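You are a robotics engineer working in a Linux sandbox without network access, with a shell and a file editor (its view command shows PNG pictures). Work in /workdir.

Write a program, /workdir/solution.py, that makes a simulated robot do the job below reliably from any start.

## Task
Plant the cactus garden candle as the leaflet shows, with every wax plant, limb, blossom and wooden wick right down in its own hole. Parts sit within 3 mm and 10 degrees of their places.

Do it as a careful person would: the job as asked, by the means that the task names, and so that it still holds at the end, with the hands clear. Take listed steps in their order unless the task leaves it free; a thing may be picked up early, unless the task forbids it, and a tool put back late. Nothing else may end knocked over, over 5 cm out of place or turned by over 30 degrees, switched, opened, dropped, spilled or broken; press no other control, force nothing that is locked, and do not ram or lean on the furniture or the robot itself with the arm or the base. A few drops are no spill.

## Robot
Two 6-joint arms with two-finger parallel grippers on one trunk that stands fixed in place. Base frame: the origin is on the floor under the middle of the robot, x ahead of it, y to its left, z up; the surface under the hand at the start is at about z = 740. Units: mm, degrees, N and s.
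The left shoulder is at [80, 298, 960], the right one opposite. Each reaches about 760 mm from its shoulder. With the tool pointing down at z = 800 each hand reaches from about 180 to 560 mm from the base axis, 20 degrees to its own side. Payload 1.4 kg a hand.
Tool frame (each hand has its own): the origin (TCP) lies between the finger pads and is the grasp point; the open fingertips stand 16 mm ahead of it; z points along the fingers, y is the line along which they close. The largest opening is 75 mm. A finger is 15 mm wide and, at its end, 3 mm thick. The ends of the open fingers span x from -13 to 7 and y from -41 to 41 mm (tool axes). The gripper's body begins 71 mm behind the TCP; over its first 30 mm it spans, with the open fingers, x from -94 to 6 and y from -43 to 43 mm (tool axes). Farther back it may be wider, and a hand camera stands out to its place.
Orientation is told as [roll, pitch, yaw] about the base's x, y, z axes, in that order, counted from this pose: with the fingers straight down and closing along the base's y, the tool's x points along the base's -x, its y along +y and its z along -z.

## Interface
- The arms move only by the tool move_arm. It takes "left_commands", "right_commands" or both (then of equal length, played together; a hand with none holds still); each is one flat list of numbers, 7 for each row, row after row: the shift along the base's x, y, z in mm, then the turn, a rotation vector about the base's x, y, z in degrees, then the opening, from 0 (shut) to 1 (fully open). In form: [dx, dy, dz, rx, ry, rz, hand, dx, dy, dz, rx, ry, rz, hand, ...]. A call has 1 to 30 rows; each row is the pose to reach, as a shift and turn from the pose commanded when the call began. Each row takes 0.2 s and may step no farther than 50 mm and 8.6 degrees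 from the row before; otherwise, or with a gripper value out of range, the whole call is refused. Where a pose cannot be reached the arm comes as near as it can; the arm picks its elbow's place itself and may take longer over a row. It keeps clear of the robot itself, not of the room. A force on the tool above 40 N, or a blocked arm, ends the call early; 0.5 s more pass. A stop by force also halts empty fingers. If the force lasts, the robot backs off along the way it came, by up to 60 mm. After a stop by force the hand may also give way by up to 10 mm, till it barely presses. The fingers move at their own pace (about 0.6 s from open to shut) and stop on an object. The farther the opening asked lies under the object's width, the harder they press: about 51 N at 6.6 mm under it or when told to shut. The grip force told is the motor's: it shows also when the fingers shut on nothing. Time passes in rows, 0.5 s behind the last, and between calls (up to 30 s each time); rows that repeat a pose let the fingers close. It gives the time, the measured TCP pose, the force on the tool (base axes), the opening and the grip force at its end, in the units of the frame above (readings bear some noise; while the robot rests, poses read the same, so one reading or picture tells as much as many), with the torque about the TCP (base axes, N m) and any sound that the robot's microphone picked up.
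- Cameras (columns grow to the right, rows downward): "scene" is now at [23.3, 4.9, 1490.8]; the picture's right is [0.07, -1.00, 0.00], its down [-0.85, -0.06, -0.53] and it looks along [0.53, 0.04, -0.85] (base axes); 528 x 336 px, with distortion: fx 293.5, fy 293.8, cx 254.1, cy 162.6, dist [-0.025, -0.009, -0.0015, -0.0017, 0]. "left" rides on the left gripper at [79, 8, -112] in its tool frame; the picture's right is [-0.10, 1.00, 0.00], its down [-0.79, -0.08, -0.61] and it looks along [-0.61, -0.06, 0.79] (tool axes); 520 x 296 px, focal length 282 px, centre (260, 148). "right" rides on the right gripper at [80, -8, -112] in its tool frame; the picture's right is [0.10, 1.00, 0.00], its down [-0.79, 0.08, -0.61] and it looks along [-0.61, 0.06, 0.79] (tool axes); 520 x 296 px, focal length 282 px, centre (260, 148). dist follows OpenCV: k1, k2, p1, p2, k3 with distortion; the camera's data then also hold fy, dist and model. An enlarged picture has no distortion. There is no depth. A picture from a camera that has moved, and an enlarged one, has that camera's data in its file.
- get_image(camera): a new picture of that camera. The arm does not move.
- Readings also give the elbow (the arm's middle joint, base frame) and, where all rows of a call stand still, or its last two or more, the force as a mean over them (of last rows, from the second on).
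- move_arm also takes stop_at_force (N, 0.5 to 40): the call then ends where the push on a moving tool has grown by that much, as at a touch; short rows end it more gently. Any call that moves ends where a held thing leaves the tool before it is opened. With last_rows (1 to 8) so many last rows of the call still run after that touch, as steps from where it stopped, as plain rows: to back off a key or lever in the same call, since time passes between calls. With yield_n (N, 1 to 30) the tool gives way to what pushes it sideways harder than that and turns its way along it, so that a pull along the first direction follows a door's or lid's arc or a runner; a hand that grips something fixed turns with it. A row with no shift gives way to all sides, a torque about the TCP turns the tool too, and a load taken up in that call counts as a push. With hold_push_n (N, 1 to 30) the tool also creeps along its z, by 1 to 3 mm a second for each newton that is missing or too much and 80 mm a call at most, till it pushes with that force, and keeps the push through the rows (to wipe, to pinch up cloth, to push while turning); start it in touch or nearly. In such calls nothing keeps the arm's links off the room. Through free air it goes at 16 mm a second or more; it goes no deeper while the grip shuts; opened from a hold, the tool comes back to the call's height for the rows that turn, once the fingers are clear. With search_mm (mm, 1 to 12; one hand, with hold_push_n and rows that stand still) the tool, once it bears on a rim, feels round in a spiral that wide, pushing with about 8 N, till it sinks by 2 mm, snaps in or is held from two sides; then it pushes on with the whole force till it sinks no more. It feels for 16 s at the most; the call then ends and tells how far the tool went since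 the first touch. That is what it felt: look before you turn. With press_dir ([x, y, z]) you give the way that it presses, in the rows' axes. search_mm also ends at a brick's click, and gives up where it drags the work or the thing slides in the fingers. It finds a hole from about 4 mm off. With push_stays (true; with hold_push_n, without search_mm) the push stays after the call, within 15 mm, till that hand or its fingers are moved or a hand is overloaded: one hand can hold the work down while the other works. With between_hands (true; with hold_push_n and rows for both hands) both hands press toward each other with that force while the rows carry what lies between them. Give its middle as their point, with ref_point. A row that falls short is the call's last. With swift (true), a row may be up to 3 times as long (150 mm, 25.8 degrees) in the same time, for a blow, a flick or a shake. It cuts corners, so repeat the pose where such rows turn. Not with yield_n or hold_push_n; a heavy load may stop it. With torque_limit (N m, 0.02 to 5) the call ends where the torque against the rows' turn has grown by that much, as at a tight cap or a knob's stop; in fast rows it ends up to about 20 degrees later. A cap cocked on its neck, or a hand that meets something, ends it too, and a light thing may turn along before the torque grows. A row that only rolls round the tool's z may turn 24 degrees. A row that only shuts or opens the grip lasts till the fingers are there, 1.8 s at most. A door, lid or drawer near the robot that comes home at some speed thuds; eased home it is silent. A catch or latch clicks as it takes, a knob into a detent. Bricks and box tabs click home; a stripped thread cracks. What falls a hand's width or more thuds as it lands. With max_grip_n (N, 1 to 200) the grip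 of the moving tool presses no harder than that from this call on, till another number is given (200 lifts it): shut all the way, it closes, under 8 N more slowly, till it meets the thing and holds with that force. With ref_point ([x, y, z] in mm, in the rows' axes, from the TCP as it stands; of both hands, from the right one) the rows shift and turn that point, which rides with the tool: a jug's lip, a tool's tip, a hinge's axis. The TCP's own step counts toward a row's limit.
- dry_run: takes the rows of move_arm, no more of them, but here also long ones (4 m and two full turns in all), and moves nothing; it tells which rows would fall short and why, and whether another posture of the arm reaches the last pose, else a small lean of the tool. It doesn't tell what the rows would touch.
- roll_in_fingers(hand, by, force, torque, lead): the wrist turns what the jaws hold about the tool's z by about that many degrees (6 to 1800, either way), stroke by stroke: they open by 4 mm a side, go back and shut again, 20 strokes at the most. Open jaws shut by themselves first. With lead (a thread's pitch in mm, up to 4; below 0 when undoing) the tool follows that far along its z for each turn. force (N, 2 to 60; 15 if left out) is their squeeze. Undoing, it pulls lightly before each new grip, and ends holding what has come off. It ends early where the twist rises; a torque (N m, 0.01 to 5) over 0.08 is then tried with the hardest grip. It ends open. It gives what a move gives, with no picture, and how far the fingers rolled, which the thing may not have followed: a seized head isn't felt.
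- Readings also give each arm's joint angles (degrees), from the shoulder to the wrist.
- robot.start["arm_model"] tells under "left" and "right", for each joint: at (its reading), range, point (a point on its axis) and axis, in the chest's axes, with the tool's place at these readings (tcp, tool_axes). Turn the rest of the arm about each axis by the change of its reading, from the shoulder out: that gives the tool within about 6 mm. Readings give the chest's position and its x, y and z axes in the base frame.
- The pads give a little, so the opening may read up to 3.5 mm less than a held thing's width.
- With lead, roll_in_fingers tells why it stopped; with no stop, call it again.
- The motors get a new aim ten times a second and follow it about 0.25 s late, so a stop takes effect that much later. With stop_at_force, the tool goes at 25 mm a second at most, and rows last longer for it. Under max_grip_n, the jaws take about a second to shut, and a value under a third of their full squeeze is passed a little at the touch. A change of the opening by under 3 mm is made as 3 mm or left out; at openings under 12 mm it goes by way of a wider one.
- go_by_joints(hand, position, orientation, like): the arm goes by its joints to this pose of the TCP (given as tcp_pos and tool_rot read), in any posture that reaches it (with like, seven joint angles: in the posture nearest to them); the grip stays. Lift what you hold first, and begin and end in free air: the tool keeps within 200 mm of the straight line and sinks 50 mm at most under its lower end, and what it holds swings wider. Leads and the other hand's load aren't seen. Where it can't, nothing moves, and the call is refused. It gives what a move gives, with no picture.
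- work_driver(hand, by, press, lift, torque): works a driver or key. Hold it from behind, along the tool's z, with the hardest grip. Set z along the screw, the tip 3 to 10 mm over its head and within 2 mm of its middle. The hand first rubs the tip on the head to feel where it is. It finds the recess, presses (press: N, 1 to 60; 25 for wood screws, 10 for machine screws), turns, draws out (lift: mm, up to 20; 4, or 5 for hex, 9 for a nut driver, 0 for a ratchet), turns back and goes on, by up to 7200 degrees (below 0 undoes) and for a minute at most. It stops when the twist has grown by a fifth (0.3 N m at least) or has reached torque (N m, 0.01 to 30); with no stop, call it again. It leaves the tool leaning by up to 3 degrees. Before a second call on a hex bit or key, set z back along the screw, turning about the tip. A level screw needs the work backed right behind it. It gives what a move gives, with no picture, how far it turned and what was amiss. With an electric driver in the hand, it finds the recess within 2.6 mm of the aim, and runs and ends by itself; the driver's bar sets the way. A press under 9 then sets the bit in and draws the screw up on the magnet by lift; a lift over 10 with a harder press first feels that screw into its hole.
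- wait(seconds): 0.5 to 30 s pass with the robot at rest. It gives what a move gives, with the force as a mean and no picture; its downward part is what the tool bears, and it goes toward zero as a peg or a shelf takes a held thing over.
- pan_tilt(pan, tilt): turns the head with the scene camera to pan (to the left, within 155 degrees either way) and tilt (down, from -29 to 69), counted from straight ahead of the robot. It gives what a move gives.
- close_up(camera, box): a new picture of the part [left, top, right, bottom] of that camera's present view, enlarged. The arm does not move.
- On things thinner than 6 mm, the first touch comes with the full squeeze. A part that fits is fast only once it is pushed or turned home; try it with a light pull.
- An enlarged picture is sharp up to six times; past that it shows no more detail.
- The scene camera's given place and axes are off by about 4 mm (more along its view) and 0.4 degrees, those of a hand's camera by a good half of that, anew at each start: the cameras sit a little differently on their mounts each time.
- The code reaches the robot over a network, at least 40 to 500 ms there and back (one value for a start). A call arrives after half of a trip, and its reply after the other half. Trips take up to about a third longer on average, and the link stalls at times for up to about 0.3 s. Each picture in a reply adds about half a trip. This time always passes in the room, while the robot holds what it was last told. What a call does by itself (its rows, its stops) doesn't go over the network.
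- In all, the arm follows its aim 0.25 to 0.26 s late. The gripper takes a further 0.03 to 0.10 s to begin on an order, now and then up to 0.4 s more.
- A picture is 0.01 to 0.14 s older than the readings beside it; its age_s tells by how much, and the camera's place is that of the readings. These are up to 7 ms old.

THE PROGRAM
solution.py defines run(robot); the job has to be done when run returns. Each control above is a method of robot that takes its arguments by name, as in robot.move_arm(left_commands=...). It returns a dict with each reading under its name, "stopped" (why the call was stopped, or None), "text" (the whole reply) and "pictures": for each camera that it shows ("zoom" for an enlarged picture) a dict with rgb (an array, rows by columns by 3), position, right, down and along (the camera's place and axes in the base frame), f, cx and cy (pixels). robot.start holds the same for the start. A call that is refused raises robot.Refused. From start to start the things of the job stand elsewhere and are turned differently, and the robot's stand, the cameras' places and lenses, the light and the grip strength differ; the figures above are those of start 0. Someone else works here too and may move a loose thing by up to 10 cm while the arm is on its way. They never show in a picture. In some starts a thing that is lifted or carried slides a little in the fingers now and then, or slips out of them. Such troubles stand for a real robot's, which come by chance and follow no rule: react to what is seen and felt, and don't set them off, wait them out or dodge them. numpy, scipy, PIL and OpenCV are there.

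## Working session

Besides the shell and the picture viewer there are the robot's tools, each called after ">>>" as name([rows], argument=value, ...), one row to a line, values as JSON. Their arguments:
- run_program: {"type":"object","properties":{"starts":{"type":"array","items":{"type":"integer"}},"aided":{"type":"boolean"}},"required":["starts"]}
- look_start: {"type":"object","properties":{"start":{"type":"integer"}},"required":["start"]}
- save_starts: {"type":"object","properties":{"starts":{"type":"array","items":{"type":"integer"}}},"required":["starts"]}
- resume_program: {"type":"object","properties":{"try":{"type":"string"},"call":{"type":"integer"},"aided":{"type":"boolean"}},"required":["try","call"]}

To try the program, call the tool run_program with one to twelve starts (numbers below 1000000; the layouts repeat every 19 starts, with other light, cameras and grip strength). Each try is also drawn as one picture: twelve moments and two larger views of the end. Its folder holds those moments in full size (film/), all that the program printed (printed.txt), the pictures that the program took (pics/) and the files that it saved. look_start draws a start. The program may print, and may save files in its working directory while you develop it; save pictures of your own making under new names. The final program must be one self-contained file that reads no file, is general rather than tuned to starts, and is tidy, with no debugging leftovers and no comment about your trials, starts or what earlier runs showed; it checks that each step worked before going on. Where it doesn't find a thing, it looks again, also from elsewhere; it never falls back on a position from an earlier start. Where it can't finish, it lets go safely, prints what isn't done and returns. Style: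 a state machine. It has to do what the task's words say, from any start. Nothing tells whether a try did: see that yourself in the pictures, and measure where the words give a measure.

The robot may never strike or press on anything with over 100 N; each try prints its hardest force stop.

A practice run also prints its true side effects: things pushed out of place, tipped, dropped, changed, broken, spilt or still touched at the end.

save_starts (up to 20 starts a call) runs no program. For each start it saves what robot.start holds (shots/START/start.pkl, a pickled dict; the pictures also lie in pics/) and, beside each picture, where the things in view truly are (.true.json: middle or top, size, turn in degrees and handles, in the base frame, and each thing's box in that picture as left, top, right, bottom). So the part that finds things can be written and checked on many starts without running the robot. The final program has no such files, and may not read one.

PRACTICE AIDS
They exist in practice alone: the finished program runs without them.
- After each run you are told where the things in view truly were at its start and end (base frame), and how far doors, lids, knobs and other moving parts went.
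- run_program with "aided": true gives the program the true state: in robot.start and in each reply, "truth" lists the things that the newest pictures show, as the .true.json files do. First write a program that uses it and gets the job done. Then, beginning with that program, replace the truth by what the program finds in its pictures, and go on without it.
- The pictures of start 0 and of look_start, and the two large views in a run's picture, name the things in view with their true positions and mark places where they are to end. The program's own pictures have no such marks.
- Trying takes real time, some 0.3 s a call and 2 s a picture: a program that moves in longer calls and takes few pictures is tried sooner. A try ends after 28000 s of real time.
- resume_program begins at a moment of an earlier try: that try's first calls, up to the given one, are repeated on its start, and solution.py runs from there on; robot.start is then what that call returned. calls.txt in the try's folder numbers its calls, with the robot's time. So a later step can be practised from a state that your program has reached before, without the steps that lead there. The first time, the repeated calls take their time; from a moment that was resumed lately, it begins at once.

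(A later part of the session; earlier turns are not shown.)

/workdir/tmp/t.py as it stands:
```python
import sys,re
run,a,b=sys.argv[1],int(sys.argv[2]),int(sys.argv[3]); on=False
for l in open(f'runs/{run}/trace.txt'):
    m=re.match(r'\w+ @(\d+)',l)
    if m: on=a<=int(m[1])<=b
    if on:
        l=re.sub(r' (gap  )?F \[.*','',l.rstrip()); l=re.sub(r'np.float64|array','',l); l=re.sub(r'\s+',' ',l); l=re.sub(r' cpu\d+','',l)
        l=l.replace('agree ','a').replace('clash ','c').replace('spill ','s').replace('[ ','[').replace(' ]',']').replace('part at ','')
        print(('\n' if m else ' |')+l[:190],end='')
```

```bash
cd /workdir && cat src/35_fit.py; cat tmp/f.py
```

```text
# ------------------------------------------------- finding a part's outline
SWELL = 0.4


def disc(radius):
    offsets = np.arange(-int(radius), int(radius) + 1)
    return (np.hypot(offsets, offsets[:, None]) <= radius + 0.3).astype(np.uint8)


def morph(mask, operation, radius):
    return cv2.morphologyEx(mask.astype(np.uint8), operation, disc(radius)) > 0


def filled(mask, area):
    """A mask without its holes of up to so many pixels."""
    _, labels, stats, _ = cv2.connectedComponentsWithStats((~mask).astype(np.uint8), connectivity=4)
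    return mask | (stats[:, cv2.CC_STAT_AREA] <= area)[labels]


def detail(view, scale):
    """The strength of fine edges."""
    grey = np.log(view.rgb.mean(2).astype(np.float32) + 12)
    sigma = max(0.15 * scale, 0.7)
    fine = np.abs(cv2.GaussianBlur(grey, (0, 0), sigma) - cv2.GaussianBlur(grey, (0, 0), 2.2 * sigma))
    return cv2.GaussianBlur(fine, (0, 0), 1.5 * sigma)


def segment(view, colour, scale, leeway):
    """The pixels of a colour, and those that are of no part's colour. White stands out by its creases alone."""
    if colour == "white":
        fine = detail(view, scale)
        pale = (np.abs(view.chroma - BOARD_CHROMA) < 0.2) & (view.rgb.max(2) > 0.3 * np.percentile(view.rgb, 80))
        creases = pale & (fine > 2.4 * np.percentile(fine, 30) + 0.003)
        leaves = filled(morph(creases, cv2.MORPH_CLOSE, 0.5 * scale), 25 * scale ** 2)
        inside = morph(morph(leaves, cv2.MORPH_OPEN, 2 * scale + 2.5), cv2.MORPH_ERODE, max(0.55 * scale, 2))
    else:
        off = off_colour(view.chroma, colour)
        inside = filled((off < view.plain) & (off < 0.5) & (off <= view.nearest + leeway), 20 * scale ** 2)
    if colour == "brown":
        inside = morph(morph(inside, cv2.MORPH_OPEN, 1), cv2.MORPH_DILATE, 1 + scale / 6)
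    return inside, ~inside & (view.plain < view.nearest + leeway) & (view.rgb.max(2) > 28)


def silhouette(view, body, grow=0.0):
    """The pixels that a body covers if it is grown by some millimetres."""
    mask = np.zeros(view.size[::-1], np.uint8)
    for solid, pose in body:
        X = apply(pose, solid.corners)
        depth = (X - view.eye) @ view.pose[:3, 2]
        if depth.max() > 20:
            ahead, behind = depth > 15, depth <= 15
            share = (depth[ahead, None] - 15) / (depth[ahead, None] - depth[behind])
            cuts = X[ahead, None] + share[..., None] * (X[behind] - X[ahead, None])
            uv = view.project(np.vstack([X[ahead], cuts.reshape(-1, 3)])) - 0.5
            hull = cv2.convexHull((16 * uv.clip(-20000, 20000)).astype(np.int32))
            cv2.fillConvexPoly(mask, hull, 1, shift=4)
            if grow:
                cv2.polylines(mask, [hull], True, 1, int(min(2 * grow * view.f / max(depth.mean(), 100), 200)) + 1, shift=4)
    return mask > 0


def sample(image, uv):
    return cv2.remap(image, uv[None].astype(np.float32) - 0.5, None, cv2.INTER_LINEAR, borderMode=cv2.BORDER_REPLICATE)[0]


def distance_to(mask):
    return np.minimum(cv2.distanceTransform((~mask).astype(np.uint8), cv2.DIST_L2, 5), 1000)


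def slopes_of(image, blur):
    image = cv2.GaussianBlur(image.astype(np.float32), (0, 0), blur)
    return (cv2.Sobel(image, -1, 1, 0) + 1j * cv2.Sobel(image, -1, 0, 1)) / 8


def slide(view, solid, poses, point, covered, dark):
    """Slides the bare outline of a small solid, in each of some poses, over the edges in a picture.

    It gives the pixel of a point of the solid where the outline lies best, or None if that is in doubt.
    """
    scale = view.scale(poses[0][:3, 3])
    blur, pad = max(0.2 * scale, 0.8), int(6 * scale)
    field = scale * slopes_of(np.log(view.rgb + 12.0), blur)
    field, power, grain = (-field.mean(2), 1, 0.06) if dark else ((field ** 2).mean(2), 2, 0.01)
    field = np.pad(field / (np.abs(field) + grain) * ~silhouette(view, view.robot, 1), pad)
    shifts, scores = np.mgrid[-pad:pad + 1, -pad:pad + 1].reshape(2, -1).T[:, ::-1], []
    pixels = np.concatenate([view.project(apply(pose, point)) + shifts for pose in poses])
    for pose in poses:
        normals = slopes_of(silhouette(view, [(solid, pose)]), blur)
        rim = np.abs(normals) > 0.8 * np.abs(normals).max()
        windows = [field[row:row + 2 * pad + 1, col:col + 2 * pad + 1] * np.exp(-1j * power * np.angle(normals[row, col]))
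                   for row, col in np.argwhere(rim & ~covered(pose))]
        score = sum(windows, np.zeros((2 * pad + 1,) * 2)).real.ravel() / max(len(windows), 0.6 * rim.sum(), 1)
        scores.append(score - 0.003 * (shifts ** 2).sum(1) / scale ** 2 - 0.003 * apart(pose, poses[0])[1])
    scores = np.concatenate(scores)
    best = pixels[scores.argmax()]
    rival = scores[np.linalg.norm(pixels - best, axis=1) > 2.5 * scale].max()
    return best if scores.max() > max(rival + 0.08, 0.65 if dark else 0.27) else None


def find_hole(view, size, seat, body):
    """The shift in the picture, in mm, from where a hole beside a body was expected to where it is, or None."""
    X = seat[:3, 3]
    sine = unit(view.eye - X)[2]
    a, b = np.array(size) / 2 + np.interp(sine, (0.35, 0.6), (CHAMFER, 0.2))
    mouth = turned((-0.3, a), (-0.1, a)) if a == b else block((-b, b), (-a, a), (-0.3, -0.1))
    pixel = slide(view, mouth, [seat], np.zeros(3), lambda _: silhouette(view, body), dark=True) if sine > 0.15 else None
    return None if pixel is None else (pixel - view.project(X)) / view.scale(X)


def find_peg(view, kind, pose):
    """The pixel of the middle of a part's peg, which may have swung about the part's middle, or None."""
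    (peg, *rest), middle = SOLIDS[kind], apply(pose, MIDDLES[kind])
    way = unit(view.eye - middle)
    if not rest or abs(way @ pose[:3, 2]) > 0.45 or hidden(apply(pose, [PEG_MIDDLE]), view.eye)[0]:
        return None
    turns = [rotation(np.radians(angle) * way) for angle in ((0, -12, 12, -24, 24) if SIZES[kind] < 70 else (0,))]
    robot = silhouette(view, view.robot, 0.5)
    return slide(view, peg, [frame(R, middle - R @ middle) @ pose for R in turns], PEG_MIDDLE,
                 lambda swung: robot | silhouette(view, [(solid, swung) for solid in rest], 0.5), dark=False)


class Sight:
    """What a picture tells of a part: pixels that are `inside` it, pixels that are `outside`, and neither.

    Among `cluttered` pixels other things may have the part's colour. `peg` is the pixel of its peg's middle.
    """

    def __init__(self, view, inside, outside, cluttered=False):
        self.view, self.inside, self.outside, self.peg = view, inside, outside, None
        depth = np.where(outside, distance_to(~outside) - 0.5, 0.5 - distance_to(outside))
        smooth = cv2.GaussianBlur(depth, (0, 0), 2)
        self.fields = np.dstack([cv2.GaussianBlur(depth, (0, 0), 0.7), cv2.Sobel(smooth, -1, 1, 0),
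                                 cv2.Sobel(smooth, -1, 0, 1), distance_to(inside)])
        self.rim = np.argwhere(inside & ~morph(inside, cv2.MORPH_ERODE, 1) & ~np.asarray(cluttered))[:, ::-1] + 0.5


class Outline:
    """The outline of some solids in a sight, moved by some millimetres in the picture.

    Its comparisons give places on it, the ways in the picture that mend them, their
    misses in millimetres, the misses that are to be expected, and the lengths that they stand for.
    """

    def __init__(self, sight, solids, pose, shift):
        self.sight, self.pose, self.shift, view = sight, pose, shift, sight.view
        ends, strays, self.firsts = [], [], []
        for solid in solids:
            X = apply(pose, solid.corners)
            order = cv2.convexHull(view.project(X).astype(np.float32), returnPoints=False)[:, 0]
            pairs = np.stack([order, np.roll(order, -1)], 1)
            self.firsts.append(sum(map(len, ends)))
            ends.append(X[pairs])
            strays.append(solid.stray[pairs].mean(1))
        self.ends, self.scale = np.vstack(ends), view.scale(pose[:3, 3])
        self.strays = np.concatenate(strays) + 0.7 / self.scale
        uv = view.project(self.ends) + shift * self.scale
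        self.starts, self.steps = uv[:, 0], uv[:, 1] - uv[:, 0] + 1e-9
        self.normals = unit(self.steps[:, ::-1] * [1, -1])

    def beyond(self, pixels):
        """How far pixels lie beyond each edge, and beyond each solid."""
        edges = (pixels @ self.normals.T - (self.normals * self.starts).sum(1)) / self.scale
        return edges, np.maximum.reduceat(edges, self.firsts, axis=1)

    def places(self, edge, share):
        return self.ends[edge, 0] + share[:, None] * (self.ends[edge, 1] - self.ends[edge, 0])

    def against_edges(self):
        """Compares the visible outline with the edge of the outside pixels."""
        view, lengths = self.sight.view, np.linalg.norm(self.steps, axis=1) / self.scale
        at = np.arange(0.6, lengths.sum(), 1.2)
        edge = np.searchsorted(lengths.cumsum(), at)
        share = 1 - (lengths.cumsum()[edge] - at) / lengths[edge]
        X, pixels = self.places(edge, share), self.starts[edge] + share[:, None] * self.steps[edge]
        depth, *slope, _ = sample(self.sight.fields, pixels).T
        outward = unit(np.stack(slope, 1) + 1e-9)
        bordered = sample(self.sight.fields, pixels - depth[:, None] * outward)[:, 3] < 1.5 + 0.25 * self.scale
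        seen = (self.beyond(pixels)[1].min(1) > -0.1) & ((pixels > 1) & (pixels < view.size - 1)).all(1)
        seen[seen] = ~hidden(X[seen], view.eye)
        miss, allowed = depth / self.scale, 0.4 + 1.6 * self.strays[edge]
        self.tally = np.array([seen, seen & bordered & (np.abs(miss) < allowed), seen & (miss > allowed + 0.5)]).sum(1)
        used = seen & ((miss > 0) | (bordered & ((outward * self.normals[edge]).sum(1) > 0.5)))
        return X[used], -outward[used], miss[used], self.strays[edge[used]], 1.2

    def against_rim(self, reach):
        """Compares the outline with those inside pixels near it that it leaves bare."""
        rim, around = self.sight.rim, reach * self.scale
        rim = rim[((rim > self.starts.min(0) - around) & (rim < self.starts.max(0) + around)).all(1)]
        stride = max(int(self.scale), 1, len(rim) // 400)
        rim = rim[::stride]
        edges, solids = self.beyond(rim)
        left = (solids.min(1) > 0) & (solids.min(1) < reach)
        owner = np.searchsorted(self.firsts, np.arange(len(self.ends)), side="right") - 1
        edge = np.where(owner == solids[left].argmin(1)[:, None], edges[left], -np.inf).argmax(1)
        share = ((rim[left] - self.starts[edge]) * self.steps[edge]).sum(1) / (self.steps[edge] ** 2).sum(1)
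        return (self.places(edge, share.clip(0, 1)), self.normals[edge], solids[left].min(1), self.strays[edge],
                stride / self.scale)

    def against_peg(self):
        """Compares the middle of the peg with where it was found."""
        X = apply(self.pose, PEG_MIDDLE)
        miss = (self.sight.peg - self.sight.view.project(X)) / self.scale - self.shift
        self.tally += [15, 15 * (np.linalg.norm(miss) < 1.5), 0]
        return np.array([X, X]), np.eye(2), miss, np.full(2, 0.6), 16.0


class Fit:
    """The pose of some solids that suits the sights best, within `reach` millimetres of a guess.

    The guess holds within `spread`: millimetres along, and degrees about, the axes of the frame `about`.
    Each sight may be shifted by its view's slack, and may show all things a little too thick or too thin.
    `agree` and `clash` are the shares of the outline that lie on a seen edge and on plain background.
    """

    def __init__(self, solids, sights, guess, about, spread, reach):
        slack = np.concatenate([spread] + [[sight.view.slack, sight.view.slack, SWELL] for sight in sights])
        x, local = np.zeros(len(slack)), inverse(about) @ guess
        for blur in reach * np.array([1, 1, 0.7, 0.7, 0.5, 0.5, 0.3, 0.3, 0.2, 0.1, 0.1, 0.05, 0, 0, 0, 0]):
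            pivot, tally, spill = about @ twist(x[:6]), np.zeros(3), 0
            H, g = np.diag(slack ** -2.0), -x / slack ** 2
            for k, sight in enumerate(sights):
                view, own = sight.view, slice(6 + 3 * k, 9 + 3 * k)
                outline = Outline(sight, solids, pivot @ local, x[own][:2])
                edges, rim = outline.against_edges(), outline.against_rim(5 + 1.5 * blur)
                terms = [(edges, edges[2] > 0, -1), (rim, False, 1)]
                terms += [] if sight.peg is None else [(outline.against_peg(), True, 0)]
                tally, spill = tally + outline.tally, spill + rim[4] * (rim[2] > 1 + 2 * rim[3]).sum()
                for (X, way, miss, stray, length), firm, outward in terms:
                    slant = (way * (view.project(X) - view.centre)).sum(1) / view.f
                    push = np.column_stack([way, -slant]) @ view.pose[:3, :3].T
                    J, miss = np.zeros((len(X), len(x))), miss - outward * x[own][2]
                    J[:, :3], J[:, own] = push @ about[:3, :3], np.c_[way, np.full(len(X), outward)]
                    J[:, 3:6] = np.radians(np.cross(X - pivot[:3, 3], push)) @ about[:3, :3]
                    trust = 1 / (1 + (miss / (3 * stray + 0.5 * blur)) ** 2)
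                    weight = length / 4 / (stray + 0.1 * blur) ** 2 * np.where(firm, trust, 0.65 * trust ** 2)
                    H, g = H + J.T @ (J * weight[:, None]), g + J.T @ (miss * weight)
            x = x + np.linalg.solve(H + np.diag(0.02 * H.diagonal() + 0.03), g)
        self.pose, self.shifts = about @ twist(x[:6]) @ local, x[6:].reshape(-1, 3)[:, :2]
        self.slacks = np.sqrt(np.linalg.inv(H).diagonal()[6:]).reshape(-1, 3)[:, :2].max(1)
        self.agree, self.clash, self.spill = np.append(tally[1:], spill / 1.2) / (tally[0] + 10)
        self.merit = self.agree - 2.5 * self.clash - 0.5 * min(self.spill, 0.4) - 0.004 * ((x / slack) ** 2 - 4).clip(0, 25).sum()


def rib_axis(sights, centre, radius):
    """The line through the centre of a ball on which its ribs meet, or None."""
    normals, weights = [], []
    for sight in sights:
        view, scale = sight.view, sight.view.scale(centre)
        grey = np.log(cv2.GaussianBlur(view.rgb[..., 1].astype(np.float32), (0, 0), max(0.2 * scale, 0.8)) + 12)
        doubled = (cv2.Sobel(grey, -1, 1, 0) + 1j * cv2.Sobel(grey, -1, 0, 1)) ** 2
        rows, cols = (index[::int(scale ** 2) + 1] for index in np.nonzero(morph(sight.inside, cv2.MORPH_ERODE, 1.5 * scale)))
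        across = np.sqrt(ndimage.gaussian_filter(doubled, 0.6 * scale)[rows, cols]) * scale + 1e-9
        pixels = np.c_[cols, rows] + 0.5
        rays = view.rays(pixels)
        planes = np.cross(rays, view.rays(pixels + unit(np.c_[-across.imag, across.real])))
        near = view.eye + rays * (rays @ (centre - view.eye))[:, None] - centre
        depth = radius ** 2 - (near ** 2).sum(1)
        hit = depth > 0.2 * radius ** 2
        outward = (near[hit] - rays[hit] * np.sqrt(depth[hit, None])) / radius
        normals.append(unit(planes[hit] - outward * (planes[hit] * outward).sum(1, keepdims=True)))
        weights.append(np.minimum(np.abs(across[hit]), 0.6) ** 2)
    normals, weights, axis = np.vstack(normals), np.concatenate(weights), np.zeros(3)
    for width in (1, 0.7, 0.5, 0.4, 0.3, 0.25, 0.2, 0.2):
        trust = weights / (1 + (normals @ axis / width) ** 2) ** 2
        axis = np.linalg.eigh(normals.T @ (normals * trust[:, None]))[1][:, 0]
    return axis if len(normals) > 10 * radius and trust.sum() > 0.4 * weights.sum() else None


def smooth_sole(kind, sights, pose):
    """Above 0 if the sights are smooth where the part would show its underside, below 0 if they are rough there."""
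    votes = []
    for sight in sights:
        view = sight.view
        sole = silhouette(view, [(turned((0, SOLES[kind]), (0.1, SOLES[kind])), pose)])
        whole = silhouette(view, [(solid, pose) for solid in SOLIDS[kind]]) & sight.inside
        bare = sole & whole & ~silhouette(view, [(SOLIDS[kind][0], pose)], 1.5)
        facing = unit(pose[:3, 3] - view.eye) @ pose[:3, 2]
        if facing > 0.2 and bare.sum() > 50 and (whole & ~sole).sum() > 50:
            fine = detail(view, 2.5 * view.scale(pose[:3, 3]))
            ratio = np.percentile(fine[bare], 80) / (np.percentile(fine[whole & ~sole], 80) + 1e-6)
            votes.append(facing * np.clip(1.6 - 3 * ratio, -1, 1))
    return np.mean(votes or 0)


def upended(pose, centre, axis):
    """The pose turned about a point by the least that lays the part's axis along `axis`."""
    R = Rotation.align_vectors([axis], [pose[:3, 2]])[0].as_matrix()
    return frame(R, centre - R @ centre) @ pose


def fit_part(kind, sights, guess, shift, turn, reach, about=None):
    """The fit of a part that is known within `shift` millimetres and `turn` degrees, about its middle or another frame."""
    def fit(pose, turn, reach):
        spread = np.r_[np.zeros(3) + shift, np.zeros(3) + turn]
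        return Fit(SOLIDS[kind], sights, pose, frame(p=apply(pose, MIDDLES[kind])) if about is None else about, spread, reach)

    best = fit(guess, turn, reach)
    if kind in BALLS and about is None:
        centre = apply(best.pose, BALLS[kind][0] * UP)
        axis = rib_axis(sights, centre, BALLS[kind][1])
        if axis is not None and np.min(turn) > 7:
            best = fit(upended(best.pose, centre, axis * np.sign(axis @ guess[:3, 2])), 1.0, 2)
        elif axis is not None:
            best.merit -= np.clip(np.linalg.norm(np.cross(axis, best.pose[:3, 2])) - 0.15, 0, 0.25)
    if kind in SOLES and about is None:
        best.merit += 0.4 * smooth_sole(kind, sights, best.pose)
    return best


def rest_height(kind, pose):
    """How far a part has to rise so that it rests on the ground, there or a little to one side."""
    X = apply(pose, PART_CLOUDS[kind].points) + 3 * CROSS[:, None] * [1, 1, 0]
    return min(np.percentile(ground_at(X) - X[..., 2], 99, axis=1), key=abs)


def guesses(kind, sight, blob, least, count):
    """Poses, unlike each other and above a least height, in which a part covers much of a blob and little else."""
    view, (rows, cols) = sight.view, np.nonzero(blob)
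    spot = view.ground([cols.mean(), rows.mean()], BOARD + 15)
    shrink = min(0.6 / view.scale(spot), 1.0)
    slopes = (view.project(spot + np.eye(3)) - view.project(spot)) * shrink
    corners = [solid.corners - MIDDLES[kind] for solid in SOLIDS[kind]]
    half = int(np.linalg.norm(np.vstack(corners), axis=1).max() * np.linalg.norm(slopes, 2)) + 2
    corner = np.array([cols.min(), rows.min()]) * shrink - 1.4 * half
    size = (np.array([np.ptp(cols), np.ptp(rows)]) * shrink + 2.8 * half + 2).astype(int)
    worth = cv2.GaussianBlur((blob & sight.inside) - np.float32(1.3) * sight.outside, (0, 0), 0.4 / shrink)
    worth = cv2.warpAffine(worth.astype(np.float32), np.c_[shrink * np.eye(2), 0.5 * shrink - 0.5 - corner], tuple(size))
    found = []
    for R in ATTITUDES[SYMMETRY[kind]]:
        shape = np.zeros((2 * half + 1, 2 * half + 1), np.uint8)
        for X in corners:
            cv2.fillConvexPoly(shape, cv2.convexHull((16 * (0.96 * X @ R.T @ slopes + half)).astype(np.int32)), 1, shift=4)
        _, score, _, at = cv2.minMaxLoc(cv2.matchTemplate(worth, shape.astype(np.float32), cv2.TM_CCORR))
        found.append((score * (1.04 if R[2, 2] > 0.99 else 1), (np.add(at, half + 0.5) + corner) / shrink, R))
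    poses = []
    for _, uv, R in sorted(found, key=lambda entry: -entry[0]):
        if all(unlike(kind, R, pose[:3, :3]) > 40 for pose in poses):
            heights = max(least, TABLE) + np.arange(0, 100, 2.0)
            tries = frame(R, view.ground(uv, heights[:, None]) - R @ MIDDLES[kind])
            poses.append(next((pose for pose in tries if rest_height(kind, pose) < 2), tries[-1]))
        if len(poses) == count:
            break
    return poses


def search_part(kind, sights, starts, seats):
    """The best fit of a part that lies near the starting poses, or sits in one of the seats there."""
    def lying(pose, turn, bonus=0.0):
        fit = fit_part(kind, sights, pose, 10, turn, 8)
        rise = rest_height(kind, fit.pose)
        if rise > 4 or bonus and rise > -6:
            fit = fit_part(kind, sights, shifted(fit.pose, rise * UP), np.array([8, 8, 0.1]), turn, 3 + abs(rise) / 2)
        fit.merit += bonus - 0.02 * min(abs(rest_height(kind, fit.pose)), 8)
        return fit

    fits, round_part = [lying(pose, 20) for pose in starts], SYMMETRY[kind] > 2
    best = max(fits, key=lambda fit: fit.merit).pose
    for axis in range(1 if round_part else 3):
        fits.append(lying(best @ frame(p=MIDDLES[kind]) @ frame(axis_turn(axis, 180)) @ frame(p=-MIDDLES[kind]), 20))
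    fits.append(lying(max(fits, key=lambda fit: fit.merit).pose, 8, 0.02))
    if round_part:
        fits.append(lying(upended(best, apply(best, MIDDLES[kind]), UP), 0.3, 0.08))
    middles = apply(np.array(starts + [best]), MIDDLES[kind])
    for seat in seats[cdist(seats[:, :2, 3], middles[:, :2]).min(1) < 30]:
        fits.append(fit_part(kind, sights, seat, 0.3, 1.0, 3))
        fits[-1].merit += 0.08
    return max(fits, key=lambda fit: fit.merit)


# ---------------------------------------------------------------- the leaflet
LEAFLET = [block((-210, 210), (0, 299), (-6, 1))]
INK = [(-196, 181, -87, 167), (-186, 217, -77, 202), (-59, 54, 50, 40), (75, 37, 196, 37), (75, 91, 196, 91),
       (75, 37, 75, 91), (196, 37, 196, 91), (-195, 285, 30, 285), (72, 129, 196, 129), (-60, 250, -60, 264),
       (75, 250, 75, 264), (0, 205, 0, 228), (0, 75, 0, 100)]
PAPER = [(-55, 22, 195, 22), (-190, 232, -80, 228), (60, 285, 200, 285), (75, 106, 196, 106), (-190, 150, -80, 150),
         (67, 20, 67, 110), (-55, 120, 55, 120)]


def find_leaflet(view):
    """The frame of the leaflet, which leans behind the trough, from the larger marks of its print."""
    def poses(rows):
        R = axis_turn(2, rows[..., 2]) @ axis_turn(1, 30) @ np.array([[0, 0, -1], [-1, 0, 0], [0, 1, 0]])
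        return frame(R, rows * [1, 1, 0] + [0, 0, TABLE])

    ink, paper = (np.vstack([np.linspace((a, b, 0), (c, d, 0), 7) for a, b, c, d in lines]) for lines in (INK, PAPER))
    grey = view.rgb.min(2).astype(np.float32)
    dark = 1 - grey / (cv2.morphologyEx(grey, cv2.MORPH_CLOSE, np.ones((25, 25))) + 1)
    best, chance = np.array([160.0, 0, 0]), np.random.default_rng(0)
    for spread, blur in ((180, 3.5), (40, 2.5), (12, 1.5), (4, 1)):
        rows = best + chance.uniform(-1, 1, (3000, 3)) * spread * [0.5, 1, 0.12]
        image = cv2.GaussianBlur(dark, (0, 0), blur)
        shades = [cv2.remap(image, view.project(apply(poses(rows), X)).astype(np.float32) - 0.5, None, cv2.INTER_LINEAR)
                  for X in (ink, paper)]
        scores = np.sqrt(shades[0].clip(0)).mean(1) - np.sqrt(shades[1].clip(0)).mean(1)
        best = rows[scores.argmax()]
    return poses(best) if scores.max() > 0.25 else None
exec(open('tmp/lib.py').read())
def loadfit(run,k):
    F=pickle.load(open(f'runs/{run}/fits/{k:03d}.pkl','rb')); V=[]
    for d in F['views']:
        d=dict(d); d['rgb']=cv2.imdecode(d['rgb'],1); v=asview(d); v.robot=list(zip(ROBOT_SOLIDS,v.robot_poses)); V.append(v)
    r=Room.__new__(Room); r.parts=[Part(*e) for e in KIT]; r.hands=[]; r.leaflet=[(LEAFLET[0],F['leaflet'])]
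    for p,e in zip(r.parts,F['parts']): p.pose=e[2]
    return F,V,r,r.parts[F['part']]
def show(run,k,n=300,extra=None,rad=None):
    F,V,r,p=loadfit(run,k); ims=[]
    for v,s in zip(V,F['shifts']):
        X=apply(F['after'],MIDDLES[p.kind]); sight=r.sight(v,p.colour,p.middle(),p)
        im=draw(v,[]); im=tint(v,sight,im) if TINT else im
        v.pose=shifted(v.pose,-v.pose[:3,:2]@s)
        im=draw(v,[(s_,F['after']) for s_ in SOLIDS[p.kind]],(0,255,255),im)
        im=crop(im,v,X,rad or SIZES[p.kind]/2+6,n); cv2.putText(im,'%d %s'%(k,str(v.hand)[0]),(3,14),0,0.5,(0,0,255),1); ims.append(im)
    return ims
TINT=True
if __name__=='__main__':
    ims=[]
    for a in sys.argv[2:]:
        if a=='-': TINT=False
        else: ims+=show(sys.argv[1],int(a))
    c=min(len(ims),4); ims+=[np.zeros_like(ims[0])]*(-len(ims)%c)
    cv2.imwrite('tmp/o.png',np.vstack([np.hstack(ims[i:i+c]) for i in range(0,len(ims),c)]))
```

```bash
cd /workdir && export OMP_NUM_THREADS=1 && python3 tmp/f.py 038_start60 109 110 111 119 120
```

```text
(no output)
```

View /workdir/tmp/o.png

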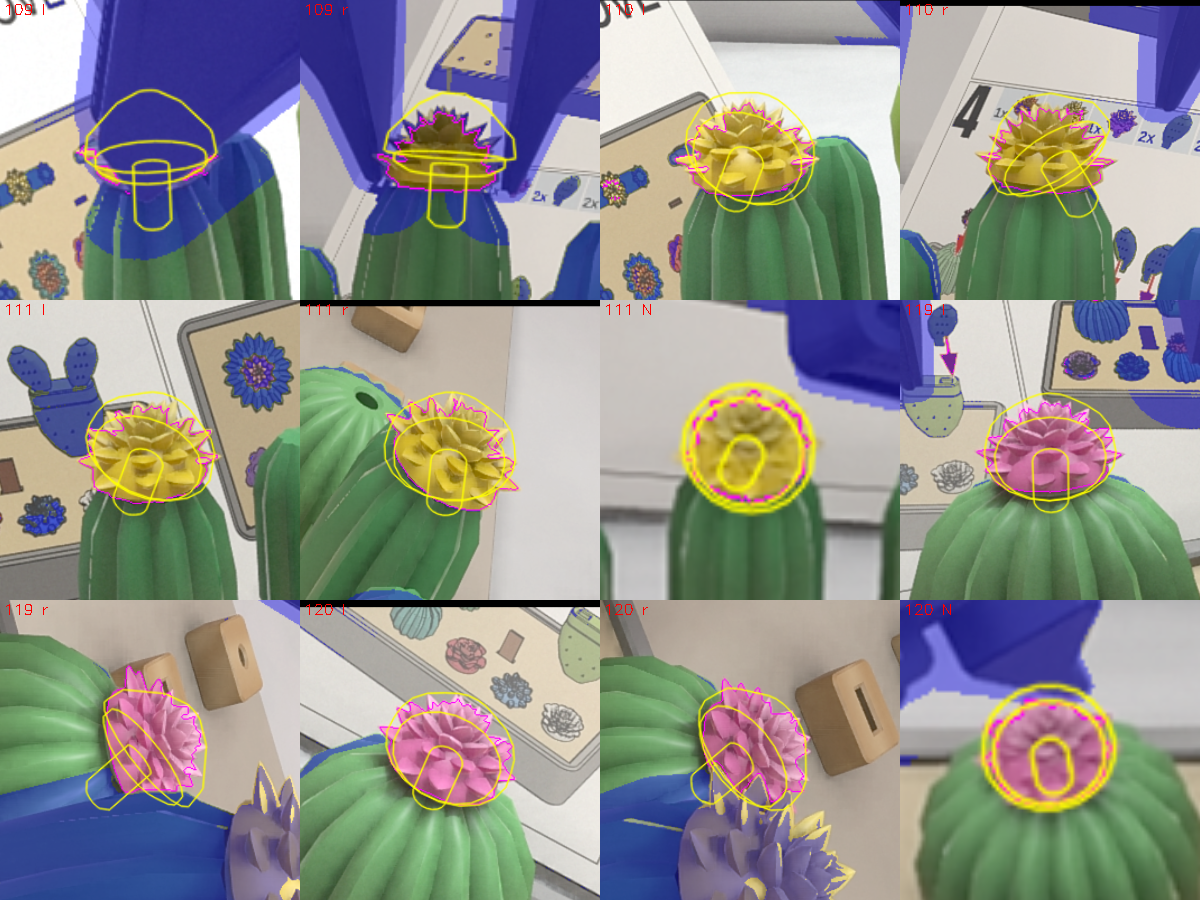

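```bash
cd /workdir && python3 tmp/t.py 038_start58 950 1600 | cut -c1-420
```

```text
check_hold @967 t1153 | refit#64 white pale rosette True a0.41 c0.00 s0.00 moved [0.6 -0.2 0.2] [0. -0. -0.] l(0.4)[-0. 0.] r(0.4)[0.2 0.] s(1.0)[0.3 0.2]
plan_on @973 t1153
line_up @973 t1153 cost 0.8 lean 53 to [-34. -114. 783.] | r creep [1.6 1.3 3.5] | refit#65 white pale rosette True a0.28 c0.00 s0.00 moved [-0.4 -0.8 -1.8] [-0.4 0. -0.] l(0.4)[-0.2 -0.1] r(0.4)[0.1 -0.2] l(0.5)[-0.4 0.1]
insert @988 t1170 | r creep [-1.6 0.6 -1.5] | r creep [0. -0.4 -0.1] | press 1.5 0 [0.2 0.3 6.7] | press 0.8 2.5 [-0.2 -0.2 4.9] | press 1.5 0 [-0.2 0.4 -0.] | press 0.5 0 [0.2 -0. 0.2] | refit#66 white pale rosette True FAR a0.12 c0.00 s0.00 moved [-9.5 3.7 -1.8] [0.1 -0.5 0.1] l(0.4)[0. 0.] r(1.0)[0.5 -0.1] | withdraw True 32 | TROUBLE it has not gone into its hole
recover @1000 t1194
check_hold @1001 t1195 | refit#67 white pale rosette True a0.07 c0.00 s0.00 moved [1.2 -1.1 2.] [-0. 0. 0.] l(0.4)[0. 0.] r(1.0)[0.2 0.6] s(1.0)[0.6 -1.1]
plan_on @1005 t1195
line_up @1005 t1195 cost 0.2 lean 53 to [-34. -114. 783.] | r creep [2.6 1.7 4.1] | refit#68 white pale rosette True a0.22 c0.00 s0.00 moved [-2.1 -0.4 2.5] [0.1 1.5 0.2] l(0.4)[0.1 0.] r(0.4)[-0. -0.] l(0.5)[0.1 0.2]
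insert @1018 t1212 | r creep [-1.9 1. -1.] | r creep [0.2 -0.4 -0.3] | press 1.5 0 [2.3 1.6 11.5] | press 0.8 2.5 [2.4 -1. 11.7] | press 0.8 4 [2. -0.3 11.5] | press 1.0 5.5 [2.9 -0. 11.6] | press 0.5 0 [2.6 0.6 11.9] | withdraw True 33 | TROUBLE it has not gone into its hole
recover @1028 t1247
check_hold @1029 t1249 | refit#69 white pale rosette True a0.11 c0.00 s0.00 moved [-0.1 -0.4 -0.] [-0. -0. 0.] l(0.4)[0. 0.] r(0.4)[-0.1 -0.]
plan_on @1032 t1249
line_up @1032 t1249 cost 0.7 lean 54 to [-34. -114. 783.] | r creep [0.6 -0.1 1.8] | refit#70 white pale rosette True a0.29 c0.00 s0.00 moved [1.5 -3.7 -1.7] [-0.7 -1.9 -0.1] l(0.4)[-0.1 -0.2] r(2.0)[-3.7 -0.5] l(0.4)[0.1 0.] | withdraw True 32
plan_on @1041 t1258
line_up @1041 t1258 cost 0.3 lean 52 to [-34. -114. 783.] | r creep [1.7 -0.9 3.2] | refit#71 white pale rosette True a0.27 c0.00 s0.00 moved [1.7 -0.4 -1.2] [0.4 -0.6 -0.] l(0.4)[0. -0.1] r(2.0)[1.3 0.7] l(0.5)[-0. -0.1]
insert @1052 t1270 | r creep [-0.4 0.1 -0.9] | press 1.5 0 [-0.5 -0.3 6.7] | press 0.8 2.5 [-0.4 0.1 4.] | press 1.5 0 [-0.1 -1.1 0.7] | press 0.5 0 [0.1 -1.2 1.] | refit#72 white pale rosette True a0.05 c0.00 s0.01 moved [-2.4 1.4 -1.2] [0.2 -0.2 -0.] l(0.5)[0. 0.] r(1.0)[1.3 -0.8]
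release @1061 t1286 | refit#73 white pale rosette True a0.27 c0.00 s0.00 moved [-0. 0. -0.3] [0. -0.2 -0.1] l(0.5)[0. 0.] r(1.0)[0. 0.] s(1.0)[-0.3 0.1]
take_stock @1067 t1291 | holes 11.0 shift 0.1
choose @1076 t1302
pick @1076 t1302 green arm right cost 1.5 lean 53 w 17 at [-216. -243. 757.] tilt 0 | r creep [-0.8 0.3 -0.1] | refit#74 green arm True a0.65 c0.00 s0.00 moved [-0.1 0.1 0.] [0. -0.3 -0.3] r(2.0)[0.7 0.6] s(1.0)[0.1 -0.] | r creep [-1.8 -0.2 -0.1] | r creep [0.4 0.2 -1.3] | closed right 16.1 16.7 | withdraw True 34
check_hold @1088 t1326 | refit#75 green arm True a0.48 c0.00 s0.00 moved [-0.4 0.1 0.7] [0.1 0.3 -0.] r(1.0)[0. 0.5]
plan_on @1090 t1326
line_up @1090 t1326 cost 0.8 lean 52 to [30. 37. 824.] | r creep [0.6 1.6 3.7] | refit#76 green trunk True a0.73 c0.00 s0.00 moved [0.1 -0.1 0.1] [-0.5 0.4 -2.3] l(2.0)[2. 1.5] r(2.0)[-1.2 1.2] | refit#77 green trunk True a0.68 c0.00 s0.00 moved [0. -0.1 -0.1] [-0.2 0. -0.4] l(0.5)[-0. 0.] r(0.4)[-0. 0.] l(0.5)[-0.1 0.1] | refit#78 green arm True a0.28 c0.00 s0.00 moved [-1.3 0.4 -0.4] [-0.2 -1.3 0.1] l(0.3)[-0.3 0.]
insert @1101 t1339 | r creep [-1. -1. -1.3] | r creep [0.7 0.4 1.] | press 1.5 0 [-1.9 0.6 1.9] | press 1.5 0 [1.2 2.4 1.1] | press 0.5 0 [1.1 2.1 1.6] | refit#79 green arm True FAR a0.14 c0.00 s0.00 moved [3.1 -0. -6.8] [1.7 13.4 0.2] l(0.3)[0. -0.1] r(1.0)[0. -0.6] | withdraw True 30 | TROUBLE it has not gone into its hole
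recover @1113 t1357
check_hold @1114 t1359 | refit#80 green arm False a0.13 c0.04 s0.00 moved [-2.6 0.3 -0.1] [0.6 1.3 -0.3] l(0.3)[-0. 0.1] r(1.0)[-0. -0.2] | refit#81 green arm True a0.16 c0.05 s0.00 moved [-6.7 -0.1 2.5] [3.3 10.2 -1.3] l(0.6)[0.2 0.6] r(1.0)[0.5 -0.6]
plan_on @1123 t1362
line_up @1123 t1362 cost 0.2 lean 75 to [32. 37. 824.] | r creep [0.7 0.8 2.4] | refit#82 green trunk True a0.77 c0.00 s0.00 moved [0.1 -0. 0.1] [0.6 0.4 0.7] l(2.0)[0.7 -0.] r(2.0)[1.2 1.] | refit#83 green trunk True a0.68 c0.00 s0.00 moved [0.1 0. 0.1] [-0.1 -0.2 -0.3] l(0.4)[-0. 0.] r(0.4)[0.1 0.] l(2.0)[-1.7 1.9] | refit#84 green arm True a0.20 c0.02 s0.00 moved [-1.7 0.1 6.3] [-0.4 0.1 0.] l(0.3)[-0. -0.] r(0.3)
plan_on @1140 t1382
line_up @1140 t1382 cost 0.2 lean 75 to [32. 37. 824.] | r creep [0.8 -1.1 2.1] | refit#85 green trunk True a0.69 c0.00 s0.00 moved [-0. -0. 0.] [0.4 -0.4 -0.1] l(2.0)[1.1 1.4] r(2.0)[1. 1.4] | refit#86 green trunk True a0.68 c0.00 s0.00 moved [0.1 -0.1 -0.] [-0.1 0.2 -0.2] l(0.4)[-0.1 0.1] r(0.4)[0.1 0.1] l(0.4)[0.1 -0.3] | refit#87 green arm True a0.20 c0.00 s0.00 moved [-0.7 -0. 0.6] [-0.3 -0.3 0.] l(0.3)[0. 0.] r
insert @1153 t1396 | r creep [0.2 -1.9 1.3] | r creep [-0.1 1.4 -0.1] | r creep [-0.1 -0. -1.4] | press 1.5 0 [1. 1.4 8.4] | press 0.8 2.5 [-0.8 -1.2 5.9] | press 1.5 0 [0.2 0.7 1.8] | press 1.5 0 [0.2 0.6 1.6] | press 1.5 2 [1.4 0.8 0.8] | press 0.5 0 [1.2 1.2 1.2] | refit#88 green arm True a0.08 c0.00 s0.01 moved [-0.5 0.3 -0.1] [0.1 0.5 0.] l(0.3)[-0. 0.] r(1.0)[0.1 -0.]
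release @1166 t1428 | refit#89 green arm False a0.00 c0.26 s0.00 moved [0.2 0.3 -1.3] [-2.9 0.3 0.1] l(0.3)[0. -0.1] r(1.0)[2. -0.1] | refit#90 green arm False FAR a0.00 c0.02 s0.00 moved [-0. -1. -15.7] [26.6 -1.7 -1.6] l(0.5)[0. 0.] r(2.0)[2.1 -2.6] | TROUBLE it is not seen to sit in its hole
recover @1180 t1438
take_stock @1181 t1441 | holes 11.0 shift 0.2 | identify green [110. -25. 761.] [('green arm', ([123.8, -40.7, 748.5]), ([0.09, 1. , -0.01]), (0.61))]
choose @1216 t1468
pick @1216 t1468 green arm right cost 3.6 lean 52 w 17 at [-9. -308. 757.] tilt 0 | r creep [-1.4 0.7 -0.8] | refit#91 green arm True a0.86 c0.00 s0.00 moved [-0.2 0.4 0.5] [0. -0.1 -0.1] l(3.9)[1.9 0.1] r(0.4)[0.1 0.3] s(1.0)[0.4 -0.1] | r creep [1. -1.2 1.3] | r creep [0.5 0.5 -0.5] | closed right 0.0 0.0 | TROUBLE the fingers have not closed on it
recover @1229 t1494
take_stock @1230 t1496 | holes 11.0 shift 0.2 | identify green [-37. -314. 761.] [('green arm', ([-23. , -313.8, 757.4]), ([-0.98, -0.2 , 0.01]), (0.98))]
choose @1256 t1516
pick @1256 t1516 green arm right cost 7.8 lean 44 w 17 at [-23. -314. 757.] tilt 89 | r creep [-0.3 0.2 0.8] | refit#92 green arm True a0.60 c0.01 s0.00 moved [0.2 0. 0.3] [-0.4 0.8 -0.8] l(0.6)[-0. 0.1] r(0.4)[-0. 0.3] s(1.0)[0.1 0.6] | r creep [-1.7 -0.7 -2.7] | r creep [1.4 0.3 1.7] | r creep [0.1 0.3 -0.3] | closed right 16.1 16.1 | withdraw True 34
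check_hold @1270 t1541 | refit#93 green arm True a0.28 c0.00 s0.00 moved [2.1 0.6 0.7] [0.3 -1.1 -0.5] l(0.6)[0.2 -0.4] r(0.4)[0. 0.]
plan_on @1273 t1541
line_up @1273 t1541 cost 4.9 lean 45 to [-150. -200. 763.] | r creep [0.9 0.6 0.4] | refit#94 green arm True a0.33 c0.00 s0.00 moved [1.5 1.5 -2.] [0.6 -0.4 0.] l(0.4)[0.1 0.1] r(2.0)[2.2 -1.3] l(0.6)[0.2 0.]
insert @1285 t1561 | r creep [-0. 0.1 1.5] | press 1.5 0 [-0.8 -0.5 7.] | press 0.8 2.5 [-0.6 -0.4 3.2] | press 1.5 0 [-0.2 -0.8 0.1] | press 0.5 0 [0.1 -0.6 0.3] | refit#95 green arm True a0.15 c0.00 s0.00 moved [0.1 0.2 0.1] [-0.6 -0.1 0.] l(0.5)[0. 0.] r(1.2)[-0. 0.3]
release @1294 t1577 | refit#96 green arm True a0.75 c0.02 s0.00 moved [0.2 -0. 0.5] [-1.1 -0.6 0.] l(0.5)[0.2 0.3] r(1.0)[0. -1.]
take_stock @1299 t1582 | holes 10.6 shift 18.1 | identify pink [-105. 301. 761.] [('pink blossom', ([-94.2, 300.1, 757.]), ([0., -0., 1.]), (0.92))] | identify yellow [-55. -200. 766.] [('yellow blossom', ([-40.7, -203. , 763.]), ([-0., 0., 1.]), (0.86))] | identify orange [-94. -280. 761.] [('orange blossom', ([-85.5, -281.6, 757.]), ([0., 0., 1.]), (0.71))] | identify green [125. -28. 748.] [] | identify green [-15
choose @1434 t1713
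pick @1434 t1713 green arm right cost 0.4 lean 52 w 17 at [-136. -202. 763.] tilt 0 | r creep [-0.5 -0.3 -0.2] | refit#97 green arm True a0.85 c0.00 s0.00 moved [0.2 -0.2 -0.1] [-0.1 0.5 0.1] r(2.0)[-0.6 -0.9] | r creep [-1.1 -0.2 -0.3] | closed right 15.9 16.5 | withdraw True 34
check_hold @1444 t1737 | refit#98 green arm True a0.49 c0.00 s0.00 moved [-0.4 0.2 0.3] [0.1 0.2 0.1] r(0.4)[0. 0.]
plan_on @1446 t1737
line_up @1446 t1737 cost 0.0 lean 53 to [29. -27. 836.] | r creep [0.9 1.3 3.4] | refit#99 green trunk False FAR a0.24 c0.28 s0.02 moved [1.9 1. 1.3] [-1.3 1.9 -9.3] l(2.0)[4.9 3.3] r(2.0)[3.2 3.1] | TROUBLE the green trunk is not seen
recover @1455 t1746
check_hold @1456 t1748 | refit#100 green arm True a0.33 c0.00 s0.03 moved [-1. -0.7 0.3] [-0. 0.7 0.] l(2.0)[-1.9 1.1] r(2.0)[0.3 -0.1]
plan_on @1458 t1748
line_up @1458 t1748 cost 0.0 lean 54 to [29. -27. 836.] | anchor right 6.8 | r creep [1.1 0.7 2.1] | refit#101 green trunk False a0.10 c0.22 s0.02 moved [0.2 -0. 0.3] [-0.8 0.7 -4.5] l(1.0)[-1.1 2.4] r(2.0)[-1.1 3.2] | TROUBLE the green trunk is not seen
recover @1466 t1754
check_hold @1467 t1757 | refit#102 green arm True a0.25 c0.00 s0.04 moved [-0.3 -0.4 0.2] [-0.5 1.2 0.1] l(1.0)[0.1 0.1] r(2.0)[0.1 0.1]
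plan_on @1469 t1757
line_up @1469 t1757 cost 0.0 lean 55 to [-150. 200. 763.] | r creep [1.3 1. 1.9] | refit#103 green arm True a0.48 c0.00 s0.00 moved [-0.3 0.1 1.5] [1.2 0.1 0.3] l(2.0)[-0.6 -0.2] r(2.0)[-0.5 -0.4] l(2.0)[-0.6 -0.2] l(2.0)[-0.3 1.] l(2.0)[-0.3 1.]
insert @1486 t1776 | r creep [-0.2 0.3 0.1] | press 1.5 0 [1.4 0.1 9.3] | press 0.8 2.5 [-5. -3.5 -0.2] | press 1.5 0 [-4.6 -3. -4.8] | press 0.5 0 [-4.6 -1.9 -4.3] | refit#104 green arm True a0.08 c0.00 s0.00 moved [-0.8 0.4 0.1] [-0.8 0.8 -0.] l(1.0)[-0.5 -0.4] r(1.1)[-0.3 0.4] | withdraw True 32 | TROUBLE it has not gone into its hole
recover @1497 t1797
check_hold @1498 t1799 | refit#105 green arm True a0.40 c0.00 s0.00 moved [0.1 -0. -0.2] [-0.3 -0.5 0.1] l(0.7)[-0.3 -0.3] r(1.0)[-0.5 0.3]
plan_on @1501 t1799
line_up @1501 t1799 cost 0.0 lean 55 to [-150. -200. 763.] | r creep [2.7 0. 4.] | refit#106 green arm True a0.47 c0.00 s0.00 moved [-0.1 -0.3 1.] [1. -1.1 -0.] l(2.0)[-1. 0.6] r(2.0)[0.3 -1.] l(2.0)[0.5 0.1] l(2.0)[-0.7 -0.4] l(2.0)[-0.4 -0.1]
insert @1520 t1822 | r creep [-0. -0.3 -0.7] | press 1.5 0 [1.5 1. 9.5] | press 0.8 2.5 [1.4 0.4 9.4] | press 0.8 4 [-3.3 0.6 5.1] | press 1.5 0 [-2.4 0.7 0.6] | press 0.5 0 [-2.1 0.6 0.6] | refit#107 green arm True a0.28 c0.00 s0.00 moved [1.1 0.5 0.1] [-0.1 -0.6 0.1] l(0.9)[0.2 0.5] r(1.2)[-0.3 0.1]
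release @1530 t1846 | refit#108 green arm False FAR a0.03 c0.47 s0.09 moved [-4.5 -1.8 2.9] [-6.2 6. -3.4] l(0.7)[-0.2 -1.5] r(1.0)[1.8 0.9] s(1.0)[1.7 0.3] | refit#109 green arm False FAR a0.10 c0.31 s0.14 moved [-0.5 -0.6 -15.2] [5.5 4.4 -10.] l(2.0)[5.7 -17.7] r(2.0)[-17.2 -1.6] | TROUBLE it is not seen to sit in its hole
recover @1544 t1856
take_stock @1545 t1859 | holes 11.0 shift 18.1 | identify green [31. 5. 824.] [('green trunk', ([30.5, 5.4, 783.7]), ([0. , -0.01, 1.]), (0.84))] | identify pink [-94. 300. 760.] [('pink blossom', ([-104.7, 301.8, 757.]), ([-0., -0., 1.]), (1.02))] | identify yellow [-41. -203. 767.] [('yellow blossom', ([-54.9, -199.9, 762.9]), ([0., 0., 1.]), (0.99))] | identify orange [-86. -282. 760.] [('orange blossom', ([-93.5,
```

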